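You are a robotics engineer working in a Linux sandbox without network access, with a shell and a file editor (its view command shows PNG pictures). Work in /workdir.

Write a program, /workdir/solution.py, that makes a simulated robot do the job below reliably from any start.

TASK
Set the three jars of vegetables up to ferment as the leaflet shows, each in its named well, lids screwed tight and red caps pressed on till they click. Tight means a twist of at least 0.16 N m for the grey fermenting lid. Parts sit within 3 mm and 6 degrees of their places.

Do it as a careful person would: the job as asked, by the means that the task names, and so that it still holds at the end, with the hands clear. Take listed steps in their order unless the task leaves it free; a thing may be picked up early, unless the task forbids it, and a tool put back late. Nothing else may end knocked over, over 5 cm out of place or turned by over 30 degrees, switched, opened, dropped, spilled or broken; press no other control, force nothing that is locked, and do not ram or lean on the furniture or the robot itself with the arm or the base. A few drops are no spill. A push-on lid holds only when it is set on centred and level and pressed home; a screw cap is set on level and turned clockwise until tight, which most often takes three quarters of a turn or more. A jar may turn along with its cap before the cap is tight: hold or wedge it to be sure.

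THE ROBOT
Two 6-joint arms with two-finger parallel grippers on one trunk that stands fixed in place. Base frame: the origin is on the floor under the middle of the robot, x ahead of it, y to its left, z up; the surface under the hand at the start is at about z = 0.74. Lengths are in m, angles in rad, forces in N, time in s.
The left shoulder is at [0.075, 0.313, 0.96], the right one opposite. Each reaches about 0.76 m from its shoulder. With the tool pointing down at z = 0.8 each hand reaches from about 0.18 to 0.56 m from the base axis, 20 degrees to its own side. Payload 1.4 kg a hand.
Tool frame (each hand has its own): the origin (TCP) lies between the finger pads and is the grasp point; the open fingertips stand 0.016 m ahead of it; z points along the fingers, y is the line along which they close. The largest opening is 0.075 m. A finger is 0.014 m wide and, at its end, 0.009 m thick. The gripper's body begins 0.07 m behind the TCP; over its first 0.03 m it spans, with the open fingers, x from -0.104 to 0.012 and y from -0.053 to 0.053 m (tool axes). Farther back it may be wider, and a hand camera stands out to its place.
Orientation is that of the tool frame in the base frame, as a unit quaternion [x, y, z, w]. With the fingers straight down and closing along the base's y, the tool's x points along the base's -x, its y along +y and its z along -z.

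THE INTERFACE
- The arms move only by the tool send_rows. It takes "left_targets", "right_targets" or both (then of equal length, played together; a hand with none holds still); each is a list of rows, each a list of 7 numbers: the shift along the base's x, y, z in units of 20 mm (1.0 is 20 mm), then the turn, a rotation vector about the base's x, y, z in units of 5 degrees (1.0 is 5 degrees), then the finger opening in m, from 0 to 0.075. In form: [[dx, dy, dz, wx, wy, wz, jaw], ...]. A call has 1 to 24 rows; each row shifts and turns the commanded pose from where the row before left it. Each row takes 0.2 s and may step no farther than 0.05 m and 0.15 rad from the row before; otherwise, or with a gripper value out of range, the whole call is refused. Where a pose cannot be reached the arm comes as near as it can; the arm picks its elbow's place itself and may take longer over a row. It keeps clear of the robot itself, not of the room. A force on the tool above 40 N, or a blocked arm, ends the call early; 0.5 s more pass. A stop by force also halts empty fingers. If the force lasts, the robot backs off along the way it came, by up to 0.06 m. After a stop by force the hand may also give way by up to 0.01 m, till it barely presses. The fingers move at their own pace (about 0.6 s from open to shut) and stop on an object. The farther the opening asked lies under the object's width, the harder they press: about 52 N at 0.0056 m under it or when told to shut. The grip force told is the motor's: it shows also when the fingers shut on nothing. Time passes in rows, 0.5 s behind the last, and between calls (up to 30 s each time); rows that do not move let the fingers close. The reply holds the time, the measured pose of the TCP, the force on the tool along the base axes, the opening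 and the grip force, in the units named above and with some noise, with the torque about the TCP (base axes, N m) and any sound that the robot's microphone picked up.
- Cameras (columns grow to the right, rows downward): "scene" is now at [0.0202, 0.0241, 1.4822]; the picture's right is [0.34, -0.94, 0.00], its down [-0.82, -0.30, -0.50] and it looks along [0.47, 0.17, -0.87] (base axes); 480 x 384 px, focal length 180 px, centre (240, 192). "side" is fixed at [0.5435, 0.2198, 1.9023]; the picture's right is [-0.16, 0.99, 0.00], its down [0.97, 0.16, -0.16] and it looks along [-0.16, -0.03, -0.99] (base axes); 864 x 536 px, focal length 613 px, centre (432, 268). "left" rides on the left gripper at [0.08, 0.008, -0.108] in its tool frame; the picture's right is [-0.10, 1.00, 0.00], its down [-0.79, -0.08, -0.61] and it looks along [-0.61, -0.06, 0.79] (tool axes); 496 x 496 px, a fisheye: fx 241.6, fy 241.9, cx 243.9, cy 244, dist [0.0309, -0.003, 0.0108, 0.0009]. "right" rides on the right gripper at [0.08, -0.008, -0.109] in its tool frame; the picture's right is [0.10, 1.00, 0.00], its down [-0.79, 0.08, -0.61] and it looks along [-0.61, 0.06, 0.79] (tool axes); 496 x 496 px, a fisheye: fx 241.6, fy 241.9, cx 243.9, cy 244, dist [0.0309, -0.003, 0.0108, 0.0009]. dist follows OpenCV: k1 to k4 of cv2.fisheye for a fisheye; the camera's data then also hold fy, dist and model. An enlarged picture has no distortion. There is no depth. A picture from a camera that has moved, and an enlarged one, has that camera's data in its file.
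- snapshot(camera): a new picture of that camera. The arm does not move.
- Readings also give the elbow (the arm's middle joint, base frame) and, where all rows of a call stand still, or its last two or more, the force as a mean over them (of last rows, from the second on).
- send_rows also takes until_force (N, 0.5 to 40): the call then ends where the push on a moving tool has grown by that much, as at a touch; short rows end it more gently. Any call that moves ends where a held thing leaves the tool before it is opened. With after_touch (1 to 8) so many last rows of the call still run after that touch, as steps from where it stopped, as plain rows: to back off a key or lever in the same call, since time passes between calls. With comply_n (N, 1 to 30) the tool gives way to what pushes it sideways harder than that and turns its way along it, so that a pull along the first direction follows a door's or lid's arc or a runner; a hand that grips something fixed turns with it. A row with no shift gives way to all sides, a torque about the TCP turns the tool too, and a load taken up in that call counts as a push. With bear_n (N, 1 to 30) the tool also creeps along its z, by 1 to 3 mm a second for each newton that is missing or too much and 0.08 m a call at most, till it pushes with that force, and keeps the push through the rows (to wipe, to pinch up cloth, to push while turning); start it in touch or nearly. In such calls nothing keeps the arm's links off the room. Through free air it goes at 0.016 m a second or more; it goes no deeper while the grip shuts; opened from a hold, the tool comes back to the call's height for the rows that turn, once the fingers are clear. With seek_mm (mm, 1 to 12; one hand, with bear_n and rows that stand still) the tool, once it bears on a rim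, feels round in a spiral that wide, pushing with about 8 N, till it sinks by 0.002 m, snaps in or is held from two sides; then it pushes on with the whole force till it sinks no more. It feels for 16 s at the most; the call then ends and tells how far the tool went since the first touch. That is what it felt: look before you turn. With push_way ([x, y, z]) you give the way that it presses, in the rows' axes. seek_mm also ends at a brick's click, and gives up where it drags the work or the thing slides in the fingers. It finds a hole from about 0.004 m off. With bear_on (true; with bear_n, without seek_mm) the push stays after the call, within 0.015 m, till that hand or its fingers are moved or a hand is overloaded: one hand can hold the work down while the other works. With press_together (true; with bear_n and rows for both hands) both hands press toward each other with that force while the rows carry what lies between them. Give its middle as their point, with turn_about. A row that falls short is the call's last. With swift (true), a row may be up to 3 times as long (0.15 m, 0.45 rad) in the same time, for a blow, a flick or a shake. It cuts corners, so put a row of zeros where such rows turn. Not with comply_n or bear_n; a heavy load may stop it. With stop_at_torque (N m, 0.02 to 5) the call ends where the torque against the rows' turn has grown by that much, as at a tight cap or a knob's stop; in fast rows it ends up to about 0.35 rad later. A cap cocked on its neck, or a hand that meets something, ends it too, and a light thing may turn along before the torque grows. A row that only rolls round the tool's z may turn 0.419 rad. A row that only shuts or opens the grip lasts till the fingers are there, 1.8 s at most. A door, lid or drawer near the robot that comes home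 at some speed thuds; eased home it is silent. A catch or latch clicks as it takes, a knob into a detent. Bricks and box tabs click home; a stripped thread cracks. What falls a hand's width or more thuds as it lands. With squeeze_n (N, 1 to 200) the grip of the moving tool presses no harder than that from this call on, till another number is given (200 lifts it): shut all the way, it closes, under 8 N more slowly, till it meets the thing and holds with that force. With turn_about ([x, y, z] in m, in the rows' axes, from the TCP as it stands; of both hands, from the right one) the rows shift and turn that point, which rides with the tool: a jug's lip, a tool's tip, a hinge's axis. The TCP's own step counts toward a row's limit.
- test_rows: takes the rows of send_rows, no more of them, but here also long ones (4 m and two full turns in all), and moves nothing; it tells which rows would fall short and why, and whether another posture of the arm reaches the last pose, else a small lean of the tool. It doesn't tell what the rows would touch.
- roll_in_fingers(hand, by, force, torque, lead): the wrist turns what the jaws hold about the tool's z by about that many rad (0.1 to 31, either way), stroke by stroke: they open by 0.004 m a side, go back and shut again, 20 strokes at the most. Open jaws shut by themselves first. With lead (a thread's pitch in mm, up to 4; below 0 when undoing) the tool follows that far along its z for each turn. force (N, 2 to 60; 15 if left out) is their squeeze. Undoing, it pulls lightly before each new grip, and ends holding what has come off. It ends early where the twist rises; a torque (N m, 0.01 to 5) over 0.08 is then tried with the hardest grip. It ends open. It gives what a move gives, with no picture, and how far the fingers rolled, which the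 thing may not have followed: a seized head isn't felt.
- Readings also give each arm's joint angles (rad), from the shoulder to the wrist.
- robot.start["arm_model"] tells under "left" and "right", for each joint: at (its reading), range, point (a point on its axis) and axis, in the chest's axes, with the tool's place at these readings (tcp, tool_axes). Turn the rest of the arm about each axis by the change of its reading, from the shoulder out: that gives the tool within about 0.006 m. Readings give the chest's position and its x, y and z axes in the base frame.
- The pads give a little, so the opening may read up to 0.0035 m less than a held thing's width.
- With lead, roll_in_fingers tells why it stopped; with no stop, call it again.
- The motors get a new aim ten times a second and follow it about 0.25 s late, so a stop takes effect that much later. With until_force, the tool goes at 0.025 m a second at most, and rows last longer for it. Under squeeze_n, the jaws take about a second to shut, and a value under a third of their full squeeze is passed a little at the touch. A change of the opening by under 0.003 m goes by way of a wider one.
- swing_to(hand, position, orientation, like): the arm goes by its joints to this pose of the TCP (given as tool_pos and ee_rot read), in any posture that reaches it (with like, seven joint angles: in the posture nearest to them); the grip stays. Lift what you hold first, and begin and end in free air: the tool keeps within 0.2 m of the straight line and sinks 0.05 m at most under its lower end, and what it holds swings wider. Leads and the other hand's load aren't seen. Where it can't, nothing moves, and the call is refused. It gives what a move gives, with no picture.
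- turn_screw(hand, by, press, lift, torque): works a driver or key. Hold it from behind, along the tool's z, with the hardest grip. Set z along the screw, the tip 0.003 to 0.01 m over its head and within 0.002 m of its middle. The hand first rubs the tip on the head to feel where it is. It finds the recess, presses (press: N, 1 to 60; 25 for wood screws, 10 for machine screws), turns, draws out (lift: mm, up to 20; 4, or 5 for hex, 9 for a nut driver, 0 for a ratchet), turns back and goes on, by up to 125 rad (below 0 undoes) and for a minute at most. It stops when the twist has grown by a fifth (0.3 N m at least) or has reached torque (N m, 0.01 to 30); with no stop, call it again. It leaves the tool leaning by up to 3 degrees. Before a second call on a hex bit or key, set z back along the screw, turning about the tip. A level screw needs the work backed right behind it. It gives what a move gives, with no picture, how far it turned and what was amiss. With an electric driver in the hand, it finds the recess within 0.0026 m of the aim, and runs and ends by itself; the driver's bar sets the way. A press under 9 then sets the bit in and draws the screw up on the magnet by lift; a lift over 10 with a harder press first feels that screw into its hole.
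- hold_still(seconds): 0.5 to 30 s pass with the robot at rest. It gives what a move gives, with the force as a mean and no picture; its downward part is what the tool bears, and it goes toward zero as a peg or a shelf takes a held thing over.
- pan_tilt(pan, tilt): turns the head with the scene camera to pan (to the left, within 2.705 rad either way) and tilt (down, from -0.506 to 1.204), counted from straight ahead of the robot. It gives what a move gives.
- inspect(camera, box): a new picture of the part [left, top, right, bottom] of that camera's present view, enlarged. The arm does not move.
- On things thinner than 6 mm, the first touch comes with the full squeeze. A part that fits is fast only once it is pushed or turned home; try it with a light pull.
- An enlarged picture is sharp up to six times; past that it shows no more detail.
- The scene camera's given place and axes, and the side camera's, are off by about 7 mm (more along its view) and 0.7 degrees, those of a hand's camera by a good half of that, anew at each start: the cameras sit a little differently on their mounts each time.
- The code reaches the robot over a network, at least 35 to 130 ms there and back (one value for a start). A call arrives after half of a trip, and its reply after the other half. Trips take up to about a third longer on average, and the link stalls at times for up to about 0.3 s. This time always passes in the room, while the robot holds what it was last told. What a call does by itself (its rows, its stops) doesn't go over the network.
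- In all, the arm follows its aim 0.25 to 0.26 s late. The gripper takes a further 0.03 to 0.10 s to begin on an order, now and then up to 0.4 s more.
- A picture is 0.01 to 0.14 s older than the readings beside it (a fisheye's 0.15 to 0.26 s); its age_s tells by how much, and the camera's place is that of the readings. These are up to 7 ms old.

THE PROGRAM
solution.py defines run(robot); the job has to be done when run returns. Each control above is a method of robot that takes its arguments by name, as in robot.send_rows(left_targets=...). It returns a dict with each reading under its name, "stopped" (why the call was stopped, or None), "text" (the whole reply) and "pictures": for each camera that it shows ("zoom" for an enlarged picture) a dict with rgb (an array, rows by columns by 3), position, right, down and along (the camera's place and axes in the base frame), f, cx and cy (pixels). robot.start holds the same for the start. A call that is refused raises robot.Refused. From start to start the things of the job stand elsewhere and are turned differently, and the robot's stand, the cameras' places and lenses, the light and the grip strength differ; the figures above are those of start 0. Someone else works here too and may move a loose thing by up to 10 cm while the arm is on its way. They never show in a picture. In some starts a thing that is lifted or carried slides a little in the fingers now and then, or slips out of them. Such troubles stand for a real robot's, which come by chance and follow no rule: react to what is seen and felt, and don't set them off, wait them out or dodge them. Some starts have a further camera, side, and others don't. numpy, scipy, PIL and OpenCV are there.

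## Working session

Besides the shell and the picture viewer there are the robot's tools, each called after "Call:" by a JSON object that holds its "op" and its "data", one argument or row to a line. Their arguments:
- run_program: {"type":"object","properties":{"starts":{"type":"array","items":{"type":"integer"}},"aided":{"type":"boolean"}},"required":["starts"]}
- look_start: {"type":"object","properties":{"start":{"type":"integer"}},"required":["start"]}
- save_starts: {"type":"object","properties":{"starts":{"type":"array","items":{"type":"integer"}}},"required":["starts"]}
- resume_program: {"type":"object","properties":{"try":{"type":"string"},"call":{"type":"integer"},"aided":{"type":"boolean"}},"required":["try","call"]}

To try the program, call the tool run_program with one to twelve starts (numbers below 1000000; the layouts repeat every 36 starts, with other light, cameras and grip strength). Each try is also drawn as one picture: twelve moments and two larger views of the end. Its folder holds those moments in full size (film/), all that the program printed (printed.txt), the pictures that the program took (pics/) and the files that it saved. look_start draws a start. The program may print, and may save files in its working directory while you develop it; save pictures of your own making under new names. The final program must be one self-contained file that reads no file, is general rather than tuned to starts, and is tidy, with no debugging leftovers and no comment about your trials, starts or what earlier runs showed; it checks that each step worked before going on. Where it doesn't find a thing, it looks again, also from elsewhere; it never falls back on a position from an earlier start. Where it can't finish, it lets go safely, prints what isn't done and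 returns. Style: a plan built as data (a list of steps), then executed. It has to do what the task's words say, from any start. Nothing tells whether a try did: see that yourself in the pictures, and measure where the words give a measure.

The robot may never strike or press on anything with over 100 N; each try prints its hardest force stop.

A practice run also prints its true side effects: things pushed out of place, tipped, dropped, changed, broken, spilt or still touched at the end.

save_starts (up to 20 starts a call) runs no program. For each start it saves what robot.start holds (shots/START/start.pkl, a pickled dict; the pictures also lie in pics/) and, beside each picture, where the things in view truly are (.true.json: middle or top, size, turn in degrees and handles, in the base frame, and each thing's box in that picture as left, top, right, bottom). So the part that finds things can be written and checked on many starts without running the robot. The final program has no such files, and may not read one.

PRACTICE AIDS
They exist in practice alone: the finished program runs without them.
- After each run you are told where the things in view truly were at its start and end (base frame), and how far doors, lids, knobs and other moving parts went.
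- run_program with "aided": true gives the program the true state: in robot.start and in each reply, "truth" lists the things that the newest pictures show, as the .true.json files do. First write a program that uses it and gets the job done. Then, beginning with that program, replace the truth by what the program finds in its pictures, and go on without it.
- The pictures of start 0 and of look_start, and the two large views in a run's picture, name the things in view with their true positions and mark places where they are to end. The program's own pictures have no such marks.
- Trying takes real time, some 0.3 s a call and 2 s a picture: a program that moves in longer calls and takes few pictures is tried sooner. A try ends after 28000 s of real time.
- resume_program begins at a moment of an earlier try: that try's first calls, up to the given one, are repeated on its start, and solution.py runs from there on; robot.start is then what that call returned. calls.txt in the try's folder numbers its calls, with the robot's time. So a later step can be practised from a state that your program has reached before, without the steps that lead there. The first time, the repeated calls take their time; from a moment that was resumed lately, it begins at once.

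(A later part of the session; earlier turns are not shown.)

```bash
cd /workdir/dev; cat src/40_sight.py
```

```text
# ---------------------------------------------------------------------------- seeing

def blueness(tones):
    return tones[..., 1] - tones[..., 0]


class Look:
    """A picture, the way to locate its camera, and the colour that the table has in it."""

    def __init__(self, view, locate, table_tone):
        self.view, self.locate, self.table_tone, self.colours = view, locate, table_tone, {}

    def local(self, points):
        return carry(inverse(self.locate()[0]), points)

    def likeness(self, colour, points):
        """How much the picture has this colour at these points of the room, from 0 to 1."""
        if colour not in self.colours:
            vivid = norm(COLOURS[colour][:2])
            leeway = [0.07 + 0.17 * vivid, 0.07 + 0.17 * vivid, 0.24 + 0.3 * min(vivid, 0.6)]
            apart = (self.view.tone - self.table_tone - COLOURS[colour]) / leeway
            self.colours[colour] = np.exp(-0.5 * (apart ** 2).sum(-1)).astype(np.float32)
        return sample(self.colours[colour], self.view.project(self.local(points)))


@dataclass
class Fit:
    twist: np.ndarray
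    information: np.ndarray
    pull: np.ndarray
    share: float
    points: np.ndarray
    likeness: float = 0.0

    @property
    def evidence(self):
        """How many more of the outline's points fit than miss."""
        return len(self.points) * (2 * self.share - 1)


class Sight:
    """Finds the things with the head's and the hands' cameras and keeps track of them."""

    FURNITURE = ("leaflet", "stand", "rack")
    PARTS = ("jar", "cap", "float", "weight", "lid", "airlock")

    def __init__(self, robot, belief, arms):
        self.robot, self.belief, self.arms = robot, belief, arms
        self.head = belief.add(spreads(7, 14, 0.7, 0.7))
        self.lens = {name: View(robot.start["pictures"][name]) for name in ("scene", *arms)}
        self.tones, self.table, self.aimed, self.mirages = {}, None, set(), []
        self.things = [Thing(belief, kind) for kind in self.FURNITURE]
        self.things += [Thing(belief, kind, name) for kind in ("well", "jar") for name in VEGETABLES]
        self.things += [Thing(belief, kind) for kind in self.PARTS[1:] for _ in VEGETABLES]

    def all(self, kind):
        return [thing for thing in self.things if thing.kind == kind]

    def one(self, kind, colour=None):
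        return next(thing for thing in self.all(kind) if colour in (None, thing.colour))

    def placed(self):
        """The things whose place is known, with their poses."""
        return [(thing, thing.frame) for thing in self.things if thing.is_known()]

    def lose(self, thing):
        """Forgets where a thing is, and with it all that sat on it."""
        for other in self.things:
            if other.parent is thing:
                self.lose(other)
        thing.last_seen, thing.known, thing.parent, thing.home, thing.strayed = thing.middle, False, None, False, True

    def inside_table(self, points):
        """How far points lie inside the table's edges."""
        sides = unit(np.roll(self.table, -1, 0) - self.table)
        offsets = points[..., None, :2] - self.table
        return (sides[:, 0] * offsets[..., 1] - sides[:, 1] * offsets[..., 0]).min(-1)

    def table_points(self, step, margin=0.0):
        low, high = self.table.min(0), self.table.max(0)
        points = grid(np.arange(low[0], high[0], step), np.arange(low[1], high[1], step), [TABLE_Z])
        return points[self.inside_table(points) > margin]

    def cells(self, across, along, overlap=0.06):
        """The corners of the table's parts, when it is divided so; they overlap by that share."""
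        sides = sorted((self.table[1] - self.table[0], self.table[3] - self.table[0]), key=norm)
        sides = np.array(sides) / [[across], [along]]
        cells = grid(range(across), range(along))[:, None] + grid(*[[-overlap, 1 + overlap]] * 2)
        return np.insert(self.table[0] + cells @ sides, 2, TABLE_Z, axis=-1)

    def onto_furniture(self, points):
        """Points of the table, lifted onto the stand or the rack where they lie under one."""
        for thing, frame in self.placed():
            if thing.kind in ("stand", "rack"):
                under = shape_distance(thing.shape, carry(inverse(frame), points + 0.008 * UP)) < 0
                points = points + under[:, None] * thing.shape.height * UP
        return points

    # ---- taking pictures

    def take(self, camera, box=None):
        if box is None:
            view = View(self.robot.snapshot(camera=camera)["pictures"][camera])
            self.lens[camera] = view
        else:
            view = View(self.robot.inspect(camera=camera, box=[float(edge) for edge in box])["pictures"]["zoom"])
        if camera == "scene":
            look = Look(view, lambda: self.belief.join(fixed(view.told), self.head), None)
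        else:
            arm = self.arms[camera]
            arm.follow(view.told @ inverse(arm.camera_in_tool))
            look = Look(view, arm.locate_camera, None)
        if self.table is None:
            self.table = self.find_table(look)
        points = look.local(self.table_points(0.012))
        tones = sample(view.tone, view.project(points))[view.shows(points)]
        least = blueness(self.tones[camera]) - 0.15 if camera in self.tones else -1.0
        tones = tones[(tones[:, 2] > 3.9) & (blueness(tones) > least)]
        if len(tones) > 40:
            self.tones[camera] = np.median(tones[blueness(tones) > np.percentile(blueness(tones), 80) - 0.06], 0)
        look.table_tone = self.tones.get(camera, self.tones.get("scene"))
        if look.table_tone is None:
            raise Trouble("the table is not in view")
        return look

    def box_round(self, camera, points, least):
        """A box of the camera's shape round these points of its frame, at least that many pixels high."""
        lens = self.lens[camera]
        pixels = lens.project(points)
        shape = lens.size / lens.size[1]
        half = shape * min(max((np.ptp(pixels, axis=0) / shape).max(), least), 0.75 * lens.size[1]) / 2
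        middle = np.clip((pixels.min(0) + pixels.max(0)) / 2, half, lens.size - half)
        return np.r_[middle - half, middle + half]

    @staticmethod
    def find_table(look):
        """Corners of the table, the bluest patch of its size, counter-clockwise."""
        blue = cv2.GaussianBlur(blueness(look.view.tone), (0, 0), 0.7)
        xs, ys = span(0.7, 0.01), span(1.3, 0.01)
        cells, size = grid(xs, ys, [0.0]), (TABLE_SIZE / 0.01).round().astype(int)
        level, best = None, (-np.inf, None)
        for frame in pose([0.55, 0.2, TABLE_Z]) @ spin(span(25 * DEG, 1 * DEG)):
            points = look.local(carry(frame, cells))
            shown, values = look.view.shows(points), sample(blue, look.view.project(points))
            level = np.percentile(values[shown], 92) - 0.15 if level is None else level
            votes = (((values - level) / 0.08).clip(-1, 1) * shown).reshape(len(xs), len(ys))
            score = cv2.boxFilter(votes, -1, size[::-1].tolist(), borderType=cv2.BORDER_CONSTANT)
            best = max(best, (score.max(), frame @ pose(cells[score.argmax()])), key=lambda choice: choice[0])
        if best[0] < 0:
            raise Trouble("the table is not in view")
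        return carry(best[1], np.c_[[(-1, -1), (1, -1), (1, 1), (-1, 1)] * TABLE_SIZE / 2, np.zeros(4)])[:, :2]

    # ---- measuring things that are roughly known

    def unhidden(self, look, points, others):
        """Which of these points of the room the picture shows, given the other things."""
        camera = look.locate()[0]
        shown = look.view.shows(carry(inverse(camera), points))
        middle, eye = points.mean(0), camera[:3, 3]
        reach, way = norm(points - middle, axis=1).max() + 0.11, unit(eye - middle)
        for other, frame in others:
            if other.shape.prism or norm(np.cross(frame[:3, 3] - middle, way)) < reach:
                local = carry(inverse(frame), np.r_[points, [eye]])
                shown &= ~hidden_by(other.shape, local[:-1], local[-1])
        return shown

    @staticmethod
    def is_veiled(look, thing, others):
        """Whether a thing is seen through the wall of a clear one, other than its own base."""
        ray = np.linspace(thing.middle, look.locate()[0][:3, 3], 60)
        return any(shape_distance(other.shape, carry(inverse(frame), ray)).min() < 0.003 for other, frame in others
                   if other.kind in ("jar", "airlock") and other is not thing.parent and not thing.shape.prism)

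    def visible_outline(self, look, shape, frame, others):
        """The rows of a shape's outline that show with it at this pose, and their share of all."""
        eye = (inverse(frame) @ look.locate()[0])[:3, 3]
        rows = outline(shape, eye, 2.5 * norm(eye) / look.view.focal[0])
        shown = self.unhidden(look, carry(frame, rows[:, :3]), others)
        return rows[shown], shown.mean()

    def fit(self, look, thing, frame, prior, others):
        """Fits a thing's outline, starting from this pose in the room."""
        camera = look.locate()[0]
        seen = inverse(camera) @ frame
        rows = self.visible_outline(look, thing.shape, frame, others)[0]
        twist = search_outline(look.view, seen, rows, prior) if len(rows) >= 10 else np.zeros(6)
        fit = Fit(*fit_outline(look.view, seen, lambda at: self.visible_outline(look, thing.shape, camera @ at, others)[0],
                               twist, prior, (2.0, 1.3, 1.0)))
        if thing.shape.dye and not (thing.known and thing.parent):
            points = carry(frame @ nudge(fit.twist), np.array(thing.shape.dye) * MM)
            likeness = look.likeness(thing.colour, points)[self.unhidden(look, points, others)]
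            if len(likeness) > 3:
                fit.likeness = likeness.mean()
                fit.share *= min((0.65 if thing.known else 0.4) + 2 * fit.likeness, 1.0)
        return fit

    def absorb(self, look, seen, slopes, fit, doubt=1.0):
        """Takes a fit in, no firmer than the outline's model deserves."""
        points = carry(seen, fit.points)
        middle, size = points.mean(0), norm(points.std(0))
        blur = doubt * np.hypot(0.3 * norm(middle) / look.view.focal[0], 0.12 * MM)
        floor = np.diag([blur ** 2] * 3 + [(1.5 * blur / size) ** 2] * 3)
        floor[:3, :3] += np.outer(middle, middle) * (0.7 * blur / size) ** 2
        about = adjoint(inverse(seen) @ pose(middle))
        damping = np.linalg.inv(np.eye(6) + fit.information @ about @ floor @ about.T)
        self.belief.absorb(slopes, damping @ fit.information, damping @ fit.pull)

    def measure(self, look, thing, placed):
        """Whether a thing is where it is thought to be, or close by; None if the picture cannot tell."""
        others = [entry for entry in placed if entry[0] is not thing]
        frame = thing.frame
        seen, slopes = relative(thing.locate(), look.locate())
        rows, showing = self.visible_outline(look, thing.shape, frame, others)
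        if len(rows) < 16 or (showing < 0.3 and not thing.shape.prism):
            return None
        fit = self.fit(look, thing, frame, self.belief.spread(slopes), others)
        if fit.share < 0.7 and showing > 0.5:
            play = slopes[:, thing.part] * thing.play
            wider = self.fit(look, thing, frame, self.belief.spread(slopes) + play @ play.T, others)
            if wider.share > max(fit.share + 0.15, 0.6):
                self.belief.loosen(thing.part, thing.play)
                fit = wider
        thing.match = fit.share
        if fit.share < 0.45:
            plain = showing > 0.7 and len(rows) > 30 and not self.is_veiled(look, thing, others)
            return False if plain and fit.share * fit.likeness < 0.15 else None
        self.absorb(look, seen, slopes, fit, (1.0 if fit.share > 0.65 else 3.0) * (5 if thing.kind in ("rack", "leaflet") else 1))
        return True

    def register(self, look, placed):
        """Lays the outlines of all things on the picture at once, where the camera's place is too vague."""
        world, middles = [np.zeros((0, 6))], []
        for thing, frame in placed:
            if thing.kind not in ("rack", "leaflet") and not thing.in_hand():
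                rows = self.visible_outline(look, thing.shape, frame, [entry for entry in placed if entry[0] is not thing])[0]
                world.append(np.c_[carry(frame, rows[:, :3]), rows[:, 3:] @ frame[:3, :3].T])
                middles += [(len(rows) * (thing.kind != "stand"), thing)]
        world = np.concatenate(world)
        if len(world) < 60:
            return
        frame, moves = max(middles, key=lambda entry: entry[0])[1].locate()
        moves = np.r_[(adjoint(pose(-frame[:3, 3])) @ moves)[:3], 0 * moves[3:]]
        seen, slopes = relative((np.eye(4), moves), look.locate())
        prior, flow = self.belief.spread(slopes), look.view.flow(seen, world[::10, :3])
        if np.einsum("nij,jk,nik->", flow, prior, flow) / len(flow) < 6 ** 2:
            return
        twist = search_outline(look.view, seen, world, prior)
        fit = Fit(*fit_outline(look.view, seen, lambda at: world[look.view.shows(carry(at, world[:, :3]))],
                               twist, prior, (4.0, 3.0, 2.0, 1.5)))
        if fit.share > 0.3:
            self.absorb(look, seen, slopes, fit, 5.0)

    def observe(self, look, things):
        """Measures these things in one picture; tells of each whether it is there."""
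        self.register(look, self.placed())
        verdicts = {}
        for thing in things:
            if thing.is_known():
                verdicts[thing] = self.measure(look, thing, self.placed())
        return verdicts

    # ---- finding things anew

    def scan(self, look, thing, places, stance):
        """The best of these places for a thing in one stance: a list of (score, pose)."""
        shape, camera = thing.shape, look.locate()[0]
        places = places[look.view.shows(look.local(places + (stance @ [0, 0, shape.height / 2, 1])[:3]))]
        colour = np.ones(len(places))
        if shape.dye:
            dye = carry(stance, np.array(shape.dye) * MM)
            for some in (dye[::len(dye) // 3], dye):
                colour = look.likeness(thing.colour, places[:, None] + some).mean(1) if len(places) else colour
                places, colour = places[colour > 0.2], colour[colour > 0.2]
        if not len(places):
            return []
        best = np.argsort(-colour)[:800 if shape.prism else None]
        places, colour = places[best], colour[best]
        frames = pose(places) @ stance
        eyes = (inverse(frames) @ camera)[:, :3, 3]
        facing, usual = np.arctan2(eyes[:, 1], eyes[:, 0]), np.median(eyes, 0)
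        turned = frames @ spin((facing - np.arctan2(usual[1], usual[0])) * (not shape.prism))
        rows = outline(shape, usual, 2 * MM)
        points, pixels, normals = look.view.trace(inverse(camera) @ turned, rows[::max(len(rows) // 60, 1)])
        shown = look.view.shows(points)
        blur = max((2.4 if shape.prism else 1.6) * MM * look.view.focal[0] / norm(usual), 1.0)
        score = (look.view.support(pixels, normals, blur) * shown).sum(1) / np.maximum(shown.sum(1), 0.8 * shown.shape[1])
        score *= np.minimum(0.3 + 1.4 * colour, 1) * max(blur / 1.6, 1.0)
        found = []
        while score.max() > 0.15 and len(found) < 6:
            found.append((score.max(), frames[score.argmax()]))
            score[norm(places - places[score.argmax()], axis=1) < (0.05 if shape.prism else 0.012)] = 0
        return found

    def discover(self, looks, rests, wanted, trials):
        """Looks for these like things, by trials of (places, stance), and takes the best fits for them."""
        shape, placed, fits = wanted[0].shape, self.placed(), []
        finds = [(score, look, frame) for look, rest in zip(looks, rests) for trial in trials
                 for score, frame in self.scan(rest, wanted[0], *trial)]
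        for score, look, frame in sorted(finds, key=lambda find: -find[0]):
            rivals = sum(norm((fit[2] - frame) @ [0, 0, shape.height / 2, 1]) < 0.03 for fit in fits)
            if (len(fits) < 8 * len(wanted) and rivals < 5 and self.is_vacant(shape, frame, placed)
                    and not self.is_mirage(shape, frame)):
                fit = self.fit_resting(look, wanted[0], frame, placed)
                showing = self.visible_outline(look, shape, frame, placed)[1]
                merit = fit.share * min(showing + 0.35, 1.0) * min(0.6 + 1.2 * score, 1.0) * (0.92 if lean(frame) > 1 else 1.0)
                fits.append((merit, look, frame @ nudge(fit.twist)))
        waiting = list(wanted)
        for merit, look, frame in sorted(fits, key=lambda fit: -fit[0]):
            if waiting and merit > (0.45 if shape.dye else 0.55) and self.is_vacant(shape, frame, self.placed()):
                self.lay(waiting[-1], frame, 25)
                self.adopt(look, waiting.pop())

    @staticmethod
    def table_spread(shape, frame, across, twirl):
        """Spread of something that rests on the table; upright round things have no turn to speak of."""
        return spreads(across, 0.3, 0.2, twirl if shape.prism or lean(frame) > 1 else 0.0)

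    def fit_resting(self, look, thing, frame, others):
        """Fits a thing's outline, taking it to rest on the table close to this pose."""
        about = adjoint(pose(axes=frame[:3, :3].T)) * self.table_spread(thing.shape, frame, 4, 3)
        return self.fit(look, thing, frame, about @ about.T, others)

    def lay(self, thing, frame, across):
        """Takes a thing to rest on the table, to within so many mm."""
        thing.put(None, frame, self.table_spread(thing.shape, frame, across, 5), self.table_spread(thing.shape, frame, 10, 6))

    def adopt(self, look, thing):
        """Ties a thing that was just found to the picture that it was found in."""
        seen, slopes = relative(thing.locate(), look.locate())
        play = slopes[:, thing.part] * thing.play / 8
        others = [entry for entry in self.placed() if entry[0] is not thing]
        self.absorb(look, seen, slopes, self.fit(look, thing, thing.frame, play @ play.T + 1e-8 * np.eye(6), others))

    @staticmethod
    def is_vacant(shape, frame, placed):
        """Whether a shape at this pose would leave the known things their room."""
        core = [(0, 0, shape.height / 2 / MM)] + [point for radius, bottom, top in shape.bodies
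                                                  for point in ring(0.7 * radius, (bottom + top) / 2, 6)]
        core = carry(frame, np.array(core) * MM)
        return all(shape_distance(other.shape, carry(inverse(at), core)).min() > 0 for other, at in placed)

    def is_mirage(self, shape, frame):
        """Whether a close look has already shown that no such thing rests so."""
        return any(other is shape and norm((frame - at) @ [0, 0, shape.height / 2, 1]) < 0.02 and frame[:3, 2] @ at[:3, 2] > 0.7
                   for other, at in self.mirages)

    def missing(self, kind):
        """Groups of like things of a kind whose place is not known."""
        lost = [thing for thing in self.all(kind) if not thing.known]
        return [[thing for thing in lost if thing.colour == colour] for colour in dict.fromkeys(t.colour for t in lost)]

    def unexplained(self, look):
        """A picture with only those lines left that lie on the table and belong to no known thing."""
        free = look.view.silhouette(look.local(np.c_[self.table, np.full(4, TABLE_Z)]))
        for thing, frame in self.placed():
            if thing.kind != "well":
                free &= ~look.view.silhouette(look.local(carry(frame, hull_of(thing.shape))))
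        return Look(look.view.only(free), look.locate, look.table_tone)

    @staticmethod
    def promising(looks, thing, places, stance):
        """The places over which a picture shows the thing's colour or, for a clear one, edges unaccounted for."""
        shape = thing.shape
        height = carry(stance, np.mean(shape.dye, 0) * MM if shape.dye else 0.65 * shape.height * UP)[2]
        points, keep = places + height * UP, np.zeros(len(places), bool)
        for look in looks:
            local = look.local(points)
            if shape.dye:
                aside = shape.bodies[0][0] * 0.7 * MM * np.array(ring(1, 0, 3))
                likely = look.likeness(thing.colour, points[:, None] + aside).mean(1) > 0.15
            else:
                blur = 7 * MM * look.view.focal[0] / np.median(local[:, 2].clip(0.1))
                likely = sample(cv2.GaussianBlur(norm(look.view.lines, axis=2), (0, 0), blur), look.view.project(local)) > 0.17
            keep |= likely & look.view.shows(local)
        return places[keep]

    def search(self, looks, kinds, near=None, fallen=False):
        """Finds what is missing of these kinds in these pictures; if asked, near a point, and also what has fallen over."""
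        for wanted in [group for kind in kinds for group in self.missing(kind)]:
            thing, shape = wanted[0], wanted[0].shape
            rests = looks if shape.dye else [self.unexplained(look) for look in looks]
            places = self.table_points(0.008 if shape.prism else 0.0035)
            if near is not None:
                places = places[norm(places[:, :2] - near[:2], axis=1) < 0.2]
            if shape.prism:
                foot = hull_of(shape)[hull_of(shape)[:, 2] == 0]
                trials = [(places[self.inside_table(places[:, None] + carry(stance, foot)).min(1) > -0.03], stance)
                          for stance in spin(span(0.7 if thing.kind == "leaflet" else np.pi / 2, 0.05))]
            else:
                trials, places = [], self.onto_furniture(places)
                for angle in (0, *shape.falls * fallen):
                    ways = stances(shape, [angle])
                    likely = self.promising(rests, thing, places[::2 if len(ways) > 1 else 1], ways[0])
                    trials += [(likely, stance) for stance in ways]
            self.discover(looks, rests, wanted, trials)

    def name_wells(self, looks):
        """Gives each well of the stand the vegetable whose colour its floor has."""
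        stand = self.one("stand")
        seats = pose([[0, step * WELL_PITCH, WELL_FLOOR] for step in (-1, 0, 1)])
        floors = carry(stand.frame @ seats, np.array(ring(8, 0)) * MM)
        likeness = np.max([[(look.likeness(name, floors) * look.view.shows(look.local(floors))).mean(1)
                            for name in VEGETABLES] for look in looks], 0)
        order = max(itertools.permutations(range(3)), key=lambda order: likeness[range(3), order].sum())
        if np.sort(likeness[range(3), order])[1] < 0.15:
            raise Trouble("the wells' colours are not to be seen")
        for name, index in zip(VEGETABLES, order):
            self.one("well", name).put(stand, seats[index], spreads(0.15, 0.1, 0.1), np.zeros(6))

    def survey(self):
        """Checks all things with the head's camera and looks for the missing; the arms must be aside."""
        camera = self.take("scene").locate()[0]
        stand = self.one("stand")
        before = stand.frame

        def zoom(corners):
            return self.take("scene", self.box_round("scene", carry(inverse(camera), np.r_[corners, corners + 0.08 * UP]), 70))

        whole = zoom(self.cells(1, 1)[0])
        for thing, there in self.observe(whole, [self.one(kind) for kind in self.FURNITURE]).items():
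            thing.known = there is not False
        self.search([whole], self.FURNITURE)
        if not stand.known:
            raise Trouble("the stand is not to be seen")
        if (stand.frame.T @ before)[0, 0] < 0:
            stand.rest = stand.rest @ spin(np.pi)
        looks = [zoom(corners) for corners in self.cells(2, 3)]
        if not self.one("well").known:
            self.name_wells(looks)
        verdicts = [self.observe(look, self.things) for look in looks]
        for thing in self.things:
            said = [verdict.get(thing) for verdict in verdicts]
            if (thing.parent is None or thing.kind == "cap") and not thing.shape.prism and False in said and True not in said:
                self.lose(thing)
        self.search(looks, self.PARTS)
        self.search(looks, [kind for kind in self.PARTS if SHAPES[kind].dye and any(thing.strayed for thing in self.all(kind))],
                    fallen=True)

    # ---- the hands' cameras

    def hand_look(self, side, box=None):
        """A picture of a hand's camera in which the gripper itself is left out."""
        arm = self.arms[side]
        if side not in self.aimed:
            self.aim_camera(arm)
        look = self.take(side, box)
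        tool = relative(arm.locate(), look.locate())[0]
        for corners in (on_finger(FINGER_HULL, arm.opening, 1), on_finger(FINGER_HULL, arm.opening, -1), np.array(PALM_HULL) * MM):
            look.view.open[look.view.silhouette(carry(tool, corners))] = 0
        return look

    def aim_camera(self, arm):
        """Learns from the open fingertips how a hand's camera sits on its mount."""
        rows = finger_outline(arm.opening)
        look = self.take(arm.side, self.box_round(arm.side, carry(inverse(arm.camera_in_tool), rows[:, :3]), 200))
        seen, slopes = relative(arm.locate(), look.locate())
        prior = self.belief.spread(slopes)
        twist = search_outline(look.view, seen, rows, prior)
        fit = Fit(*fit_outline(look.view, seen, lambda at: rows, twist, prior, (4.0, 3.0, 2.0, 1.3, 1.0)))
        if fit.share > 0.7:
            self.absorb(look, seen, slopes, fit)
            self.aimed.add(arm.side)

    def glance(self, side):
        """Measures all that a hand's whole picture shows; gives the picture and the verdicts."""
        look = self.hand_look(side)
        eye = look.locate()[0][:3, 3]
        near = [thing for thing, frame in self.placed()
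                if thing.kind not in ("rack", "leaflet") and norm(frame[:3, 3] - eye) < 0.5]
        plainness = {"stand": 0, "well": 2, "jar": 2, "airlock": 3}
        return look, self.observe(look, sorted(near, key=lambda thing: (plainness.get(thing.kind, 1), norm(thing.middle - eye))))

    def comb(self, side, middle):
        """Looks for all that is missing in a hand's enlarged pictures of the table round a point."""
        whole = self.glance(side)[0]
        camera = self.arms[side].locate_camera()[0]
        for corners in sorted(self.cells(4, 10, 0.2), key=lambda corners: norm(corners.mean(0) - middle))[:4]:
            if any(self.missing(kind) for kind in self.PARTS):
                look = self.hand_look(side, self.box_round(side, carry(inverse(camera), corners), 120))
                self.search([look], self.PARTS, corners.mean(0), fallen=True)
        self.search([whole], ["jar"], middle, fallen=True)

    def close_look(self, side, things):
        """An enlarged picture of these things from a hand's camera."""
        camera = self.arms[side].locate_camera()[0]
        points = np.concatenate([carry(thing.frame, outline(thing.shape, (inverse(thing.frame) @ camera)[:3, 3], 0.004)[:, :3])
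                                 for thing in things])
        points = (points[:, None] + 0.01 * np.r_[np.eye(3), -np.eye(3)]).reshape(-1, 3)
        return self.hand_look(side, self.box_round(side, carry(inverse(camera), points), 120))

    def peer(self, side, things, context=()):
        """Measures these things in an enlarged picture of a hand's camera."""
        return self.observe(self.close_look(side, things), [*context, *things])

    def rests_otherwise(self, side, thing):
        """Whether a close picture shows that a part stands or lies in another way; if so, that is taken in."""
        look, others = self.close_look(side, [thing]), [entry for entry in self.placed() if entry[0] is not thing]
        places = self.onto_furniture(thing.middle * [1, 1, 0] + grid(span(0.03, 0.003), span(0.03, 0.003), [TABLE_Z]))
        frames, middle = [], pose(np.mean(thing.shape.bodies[-1][1:]) * MM * UP)
        for angle in (0, *thing.shape.falls):
            finds = [find for stance in stances(thing.shape, [angle]) for find in self.scan(look, thing, places, stance)[:2]]
            frames += [frame for _, frame in sorted(finds, key=lambda find: -find[0])[:4]]
        frames += [frame @ middle @ pose(axes=turn(np.pi * frame[2, :3])) @ inverse(middle)
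                   for frame in [thing.frame, *frames] if abs(frame[2, 2]) < 0.1]
        frames = [thing.frame] + [frame for frame in frames if self.is_vacant(thing.shape, frame, others)]
        fits = [self.fit_resting(look, thing, frame, others) for frame in frames]
        fit, frame = max(zip(fits, frames), key=lambda entry: entry[0].evidence)
        if fit.share < 0.6 or fit.evidence < max(1.05 * fits[0].evidence, 20) or frame[:3, 2] @ frames[0][:3, 2] > 0.9:
            return False
        self.lay(thing, frame @ nudge(fit.twist), 5)
        self.adopt(look, thing)
        return True
```

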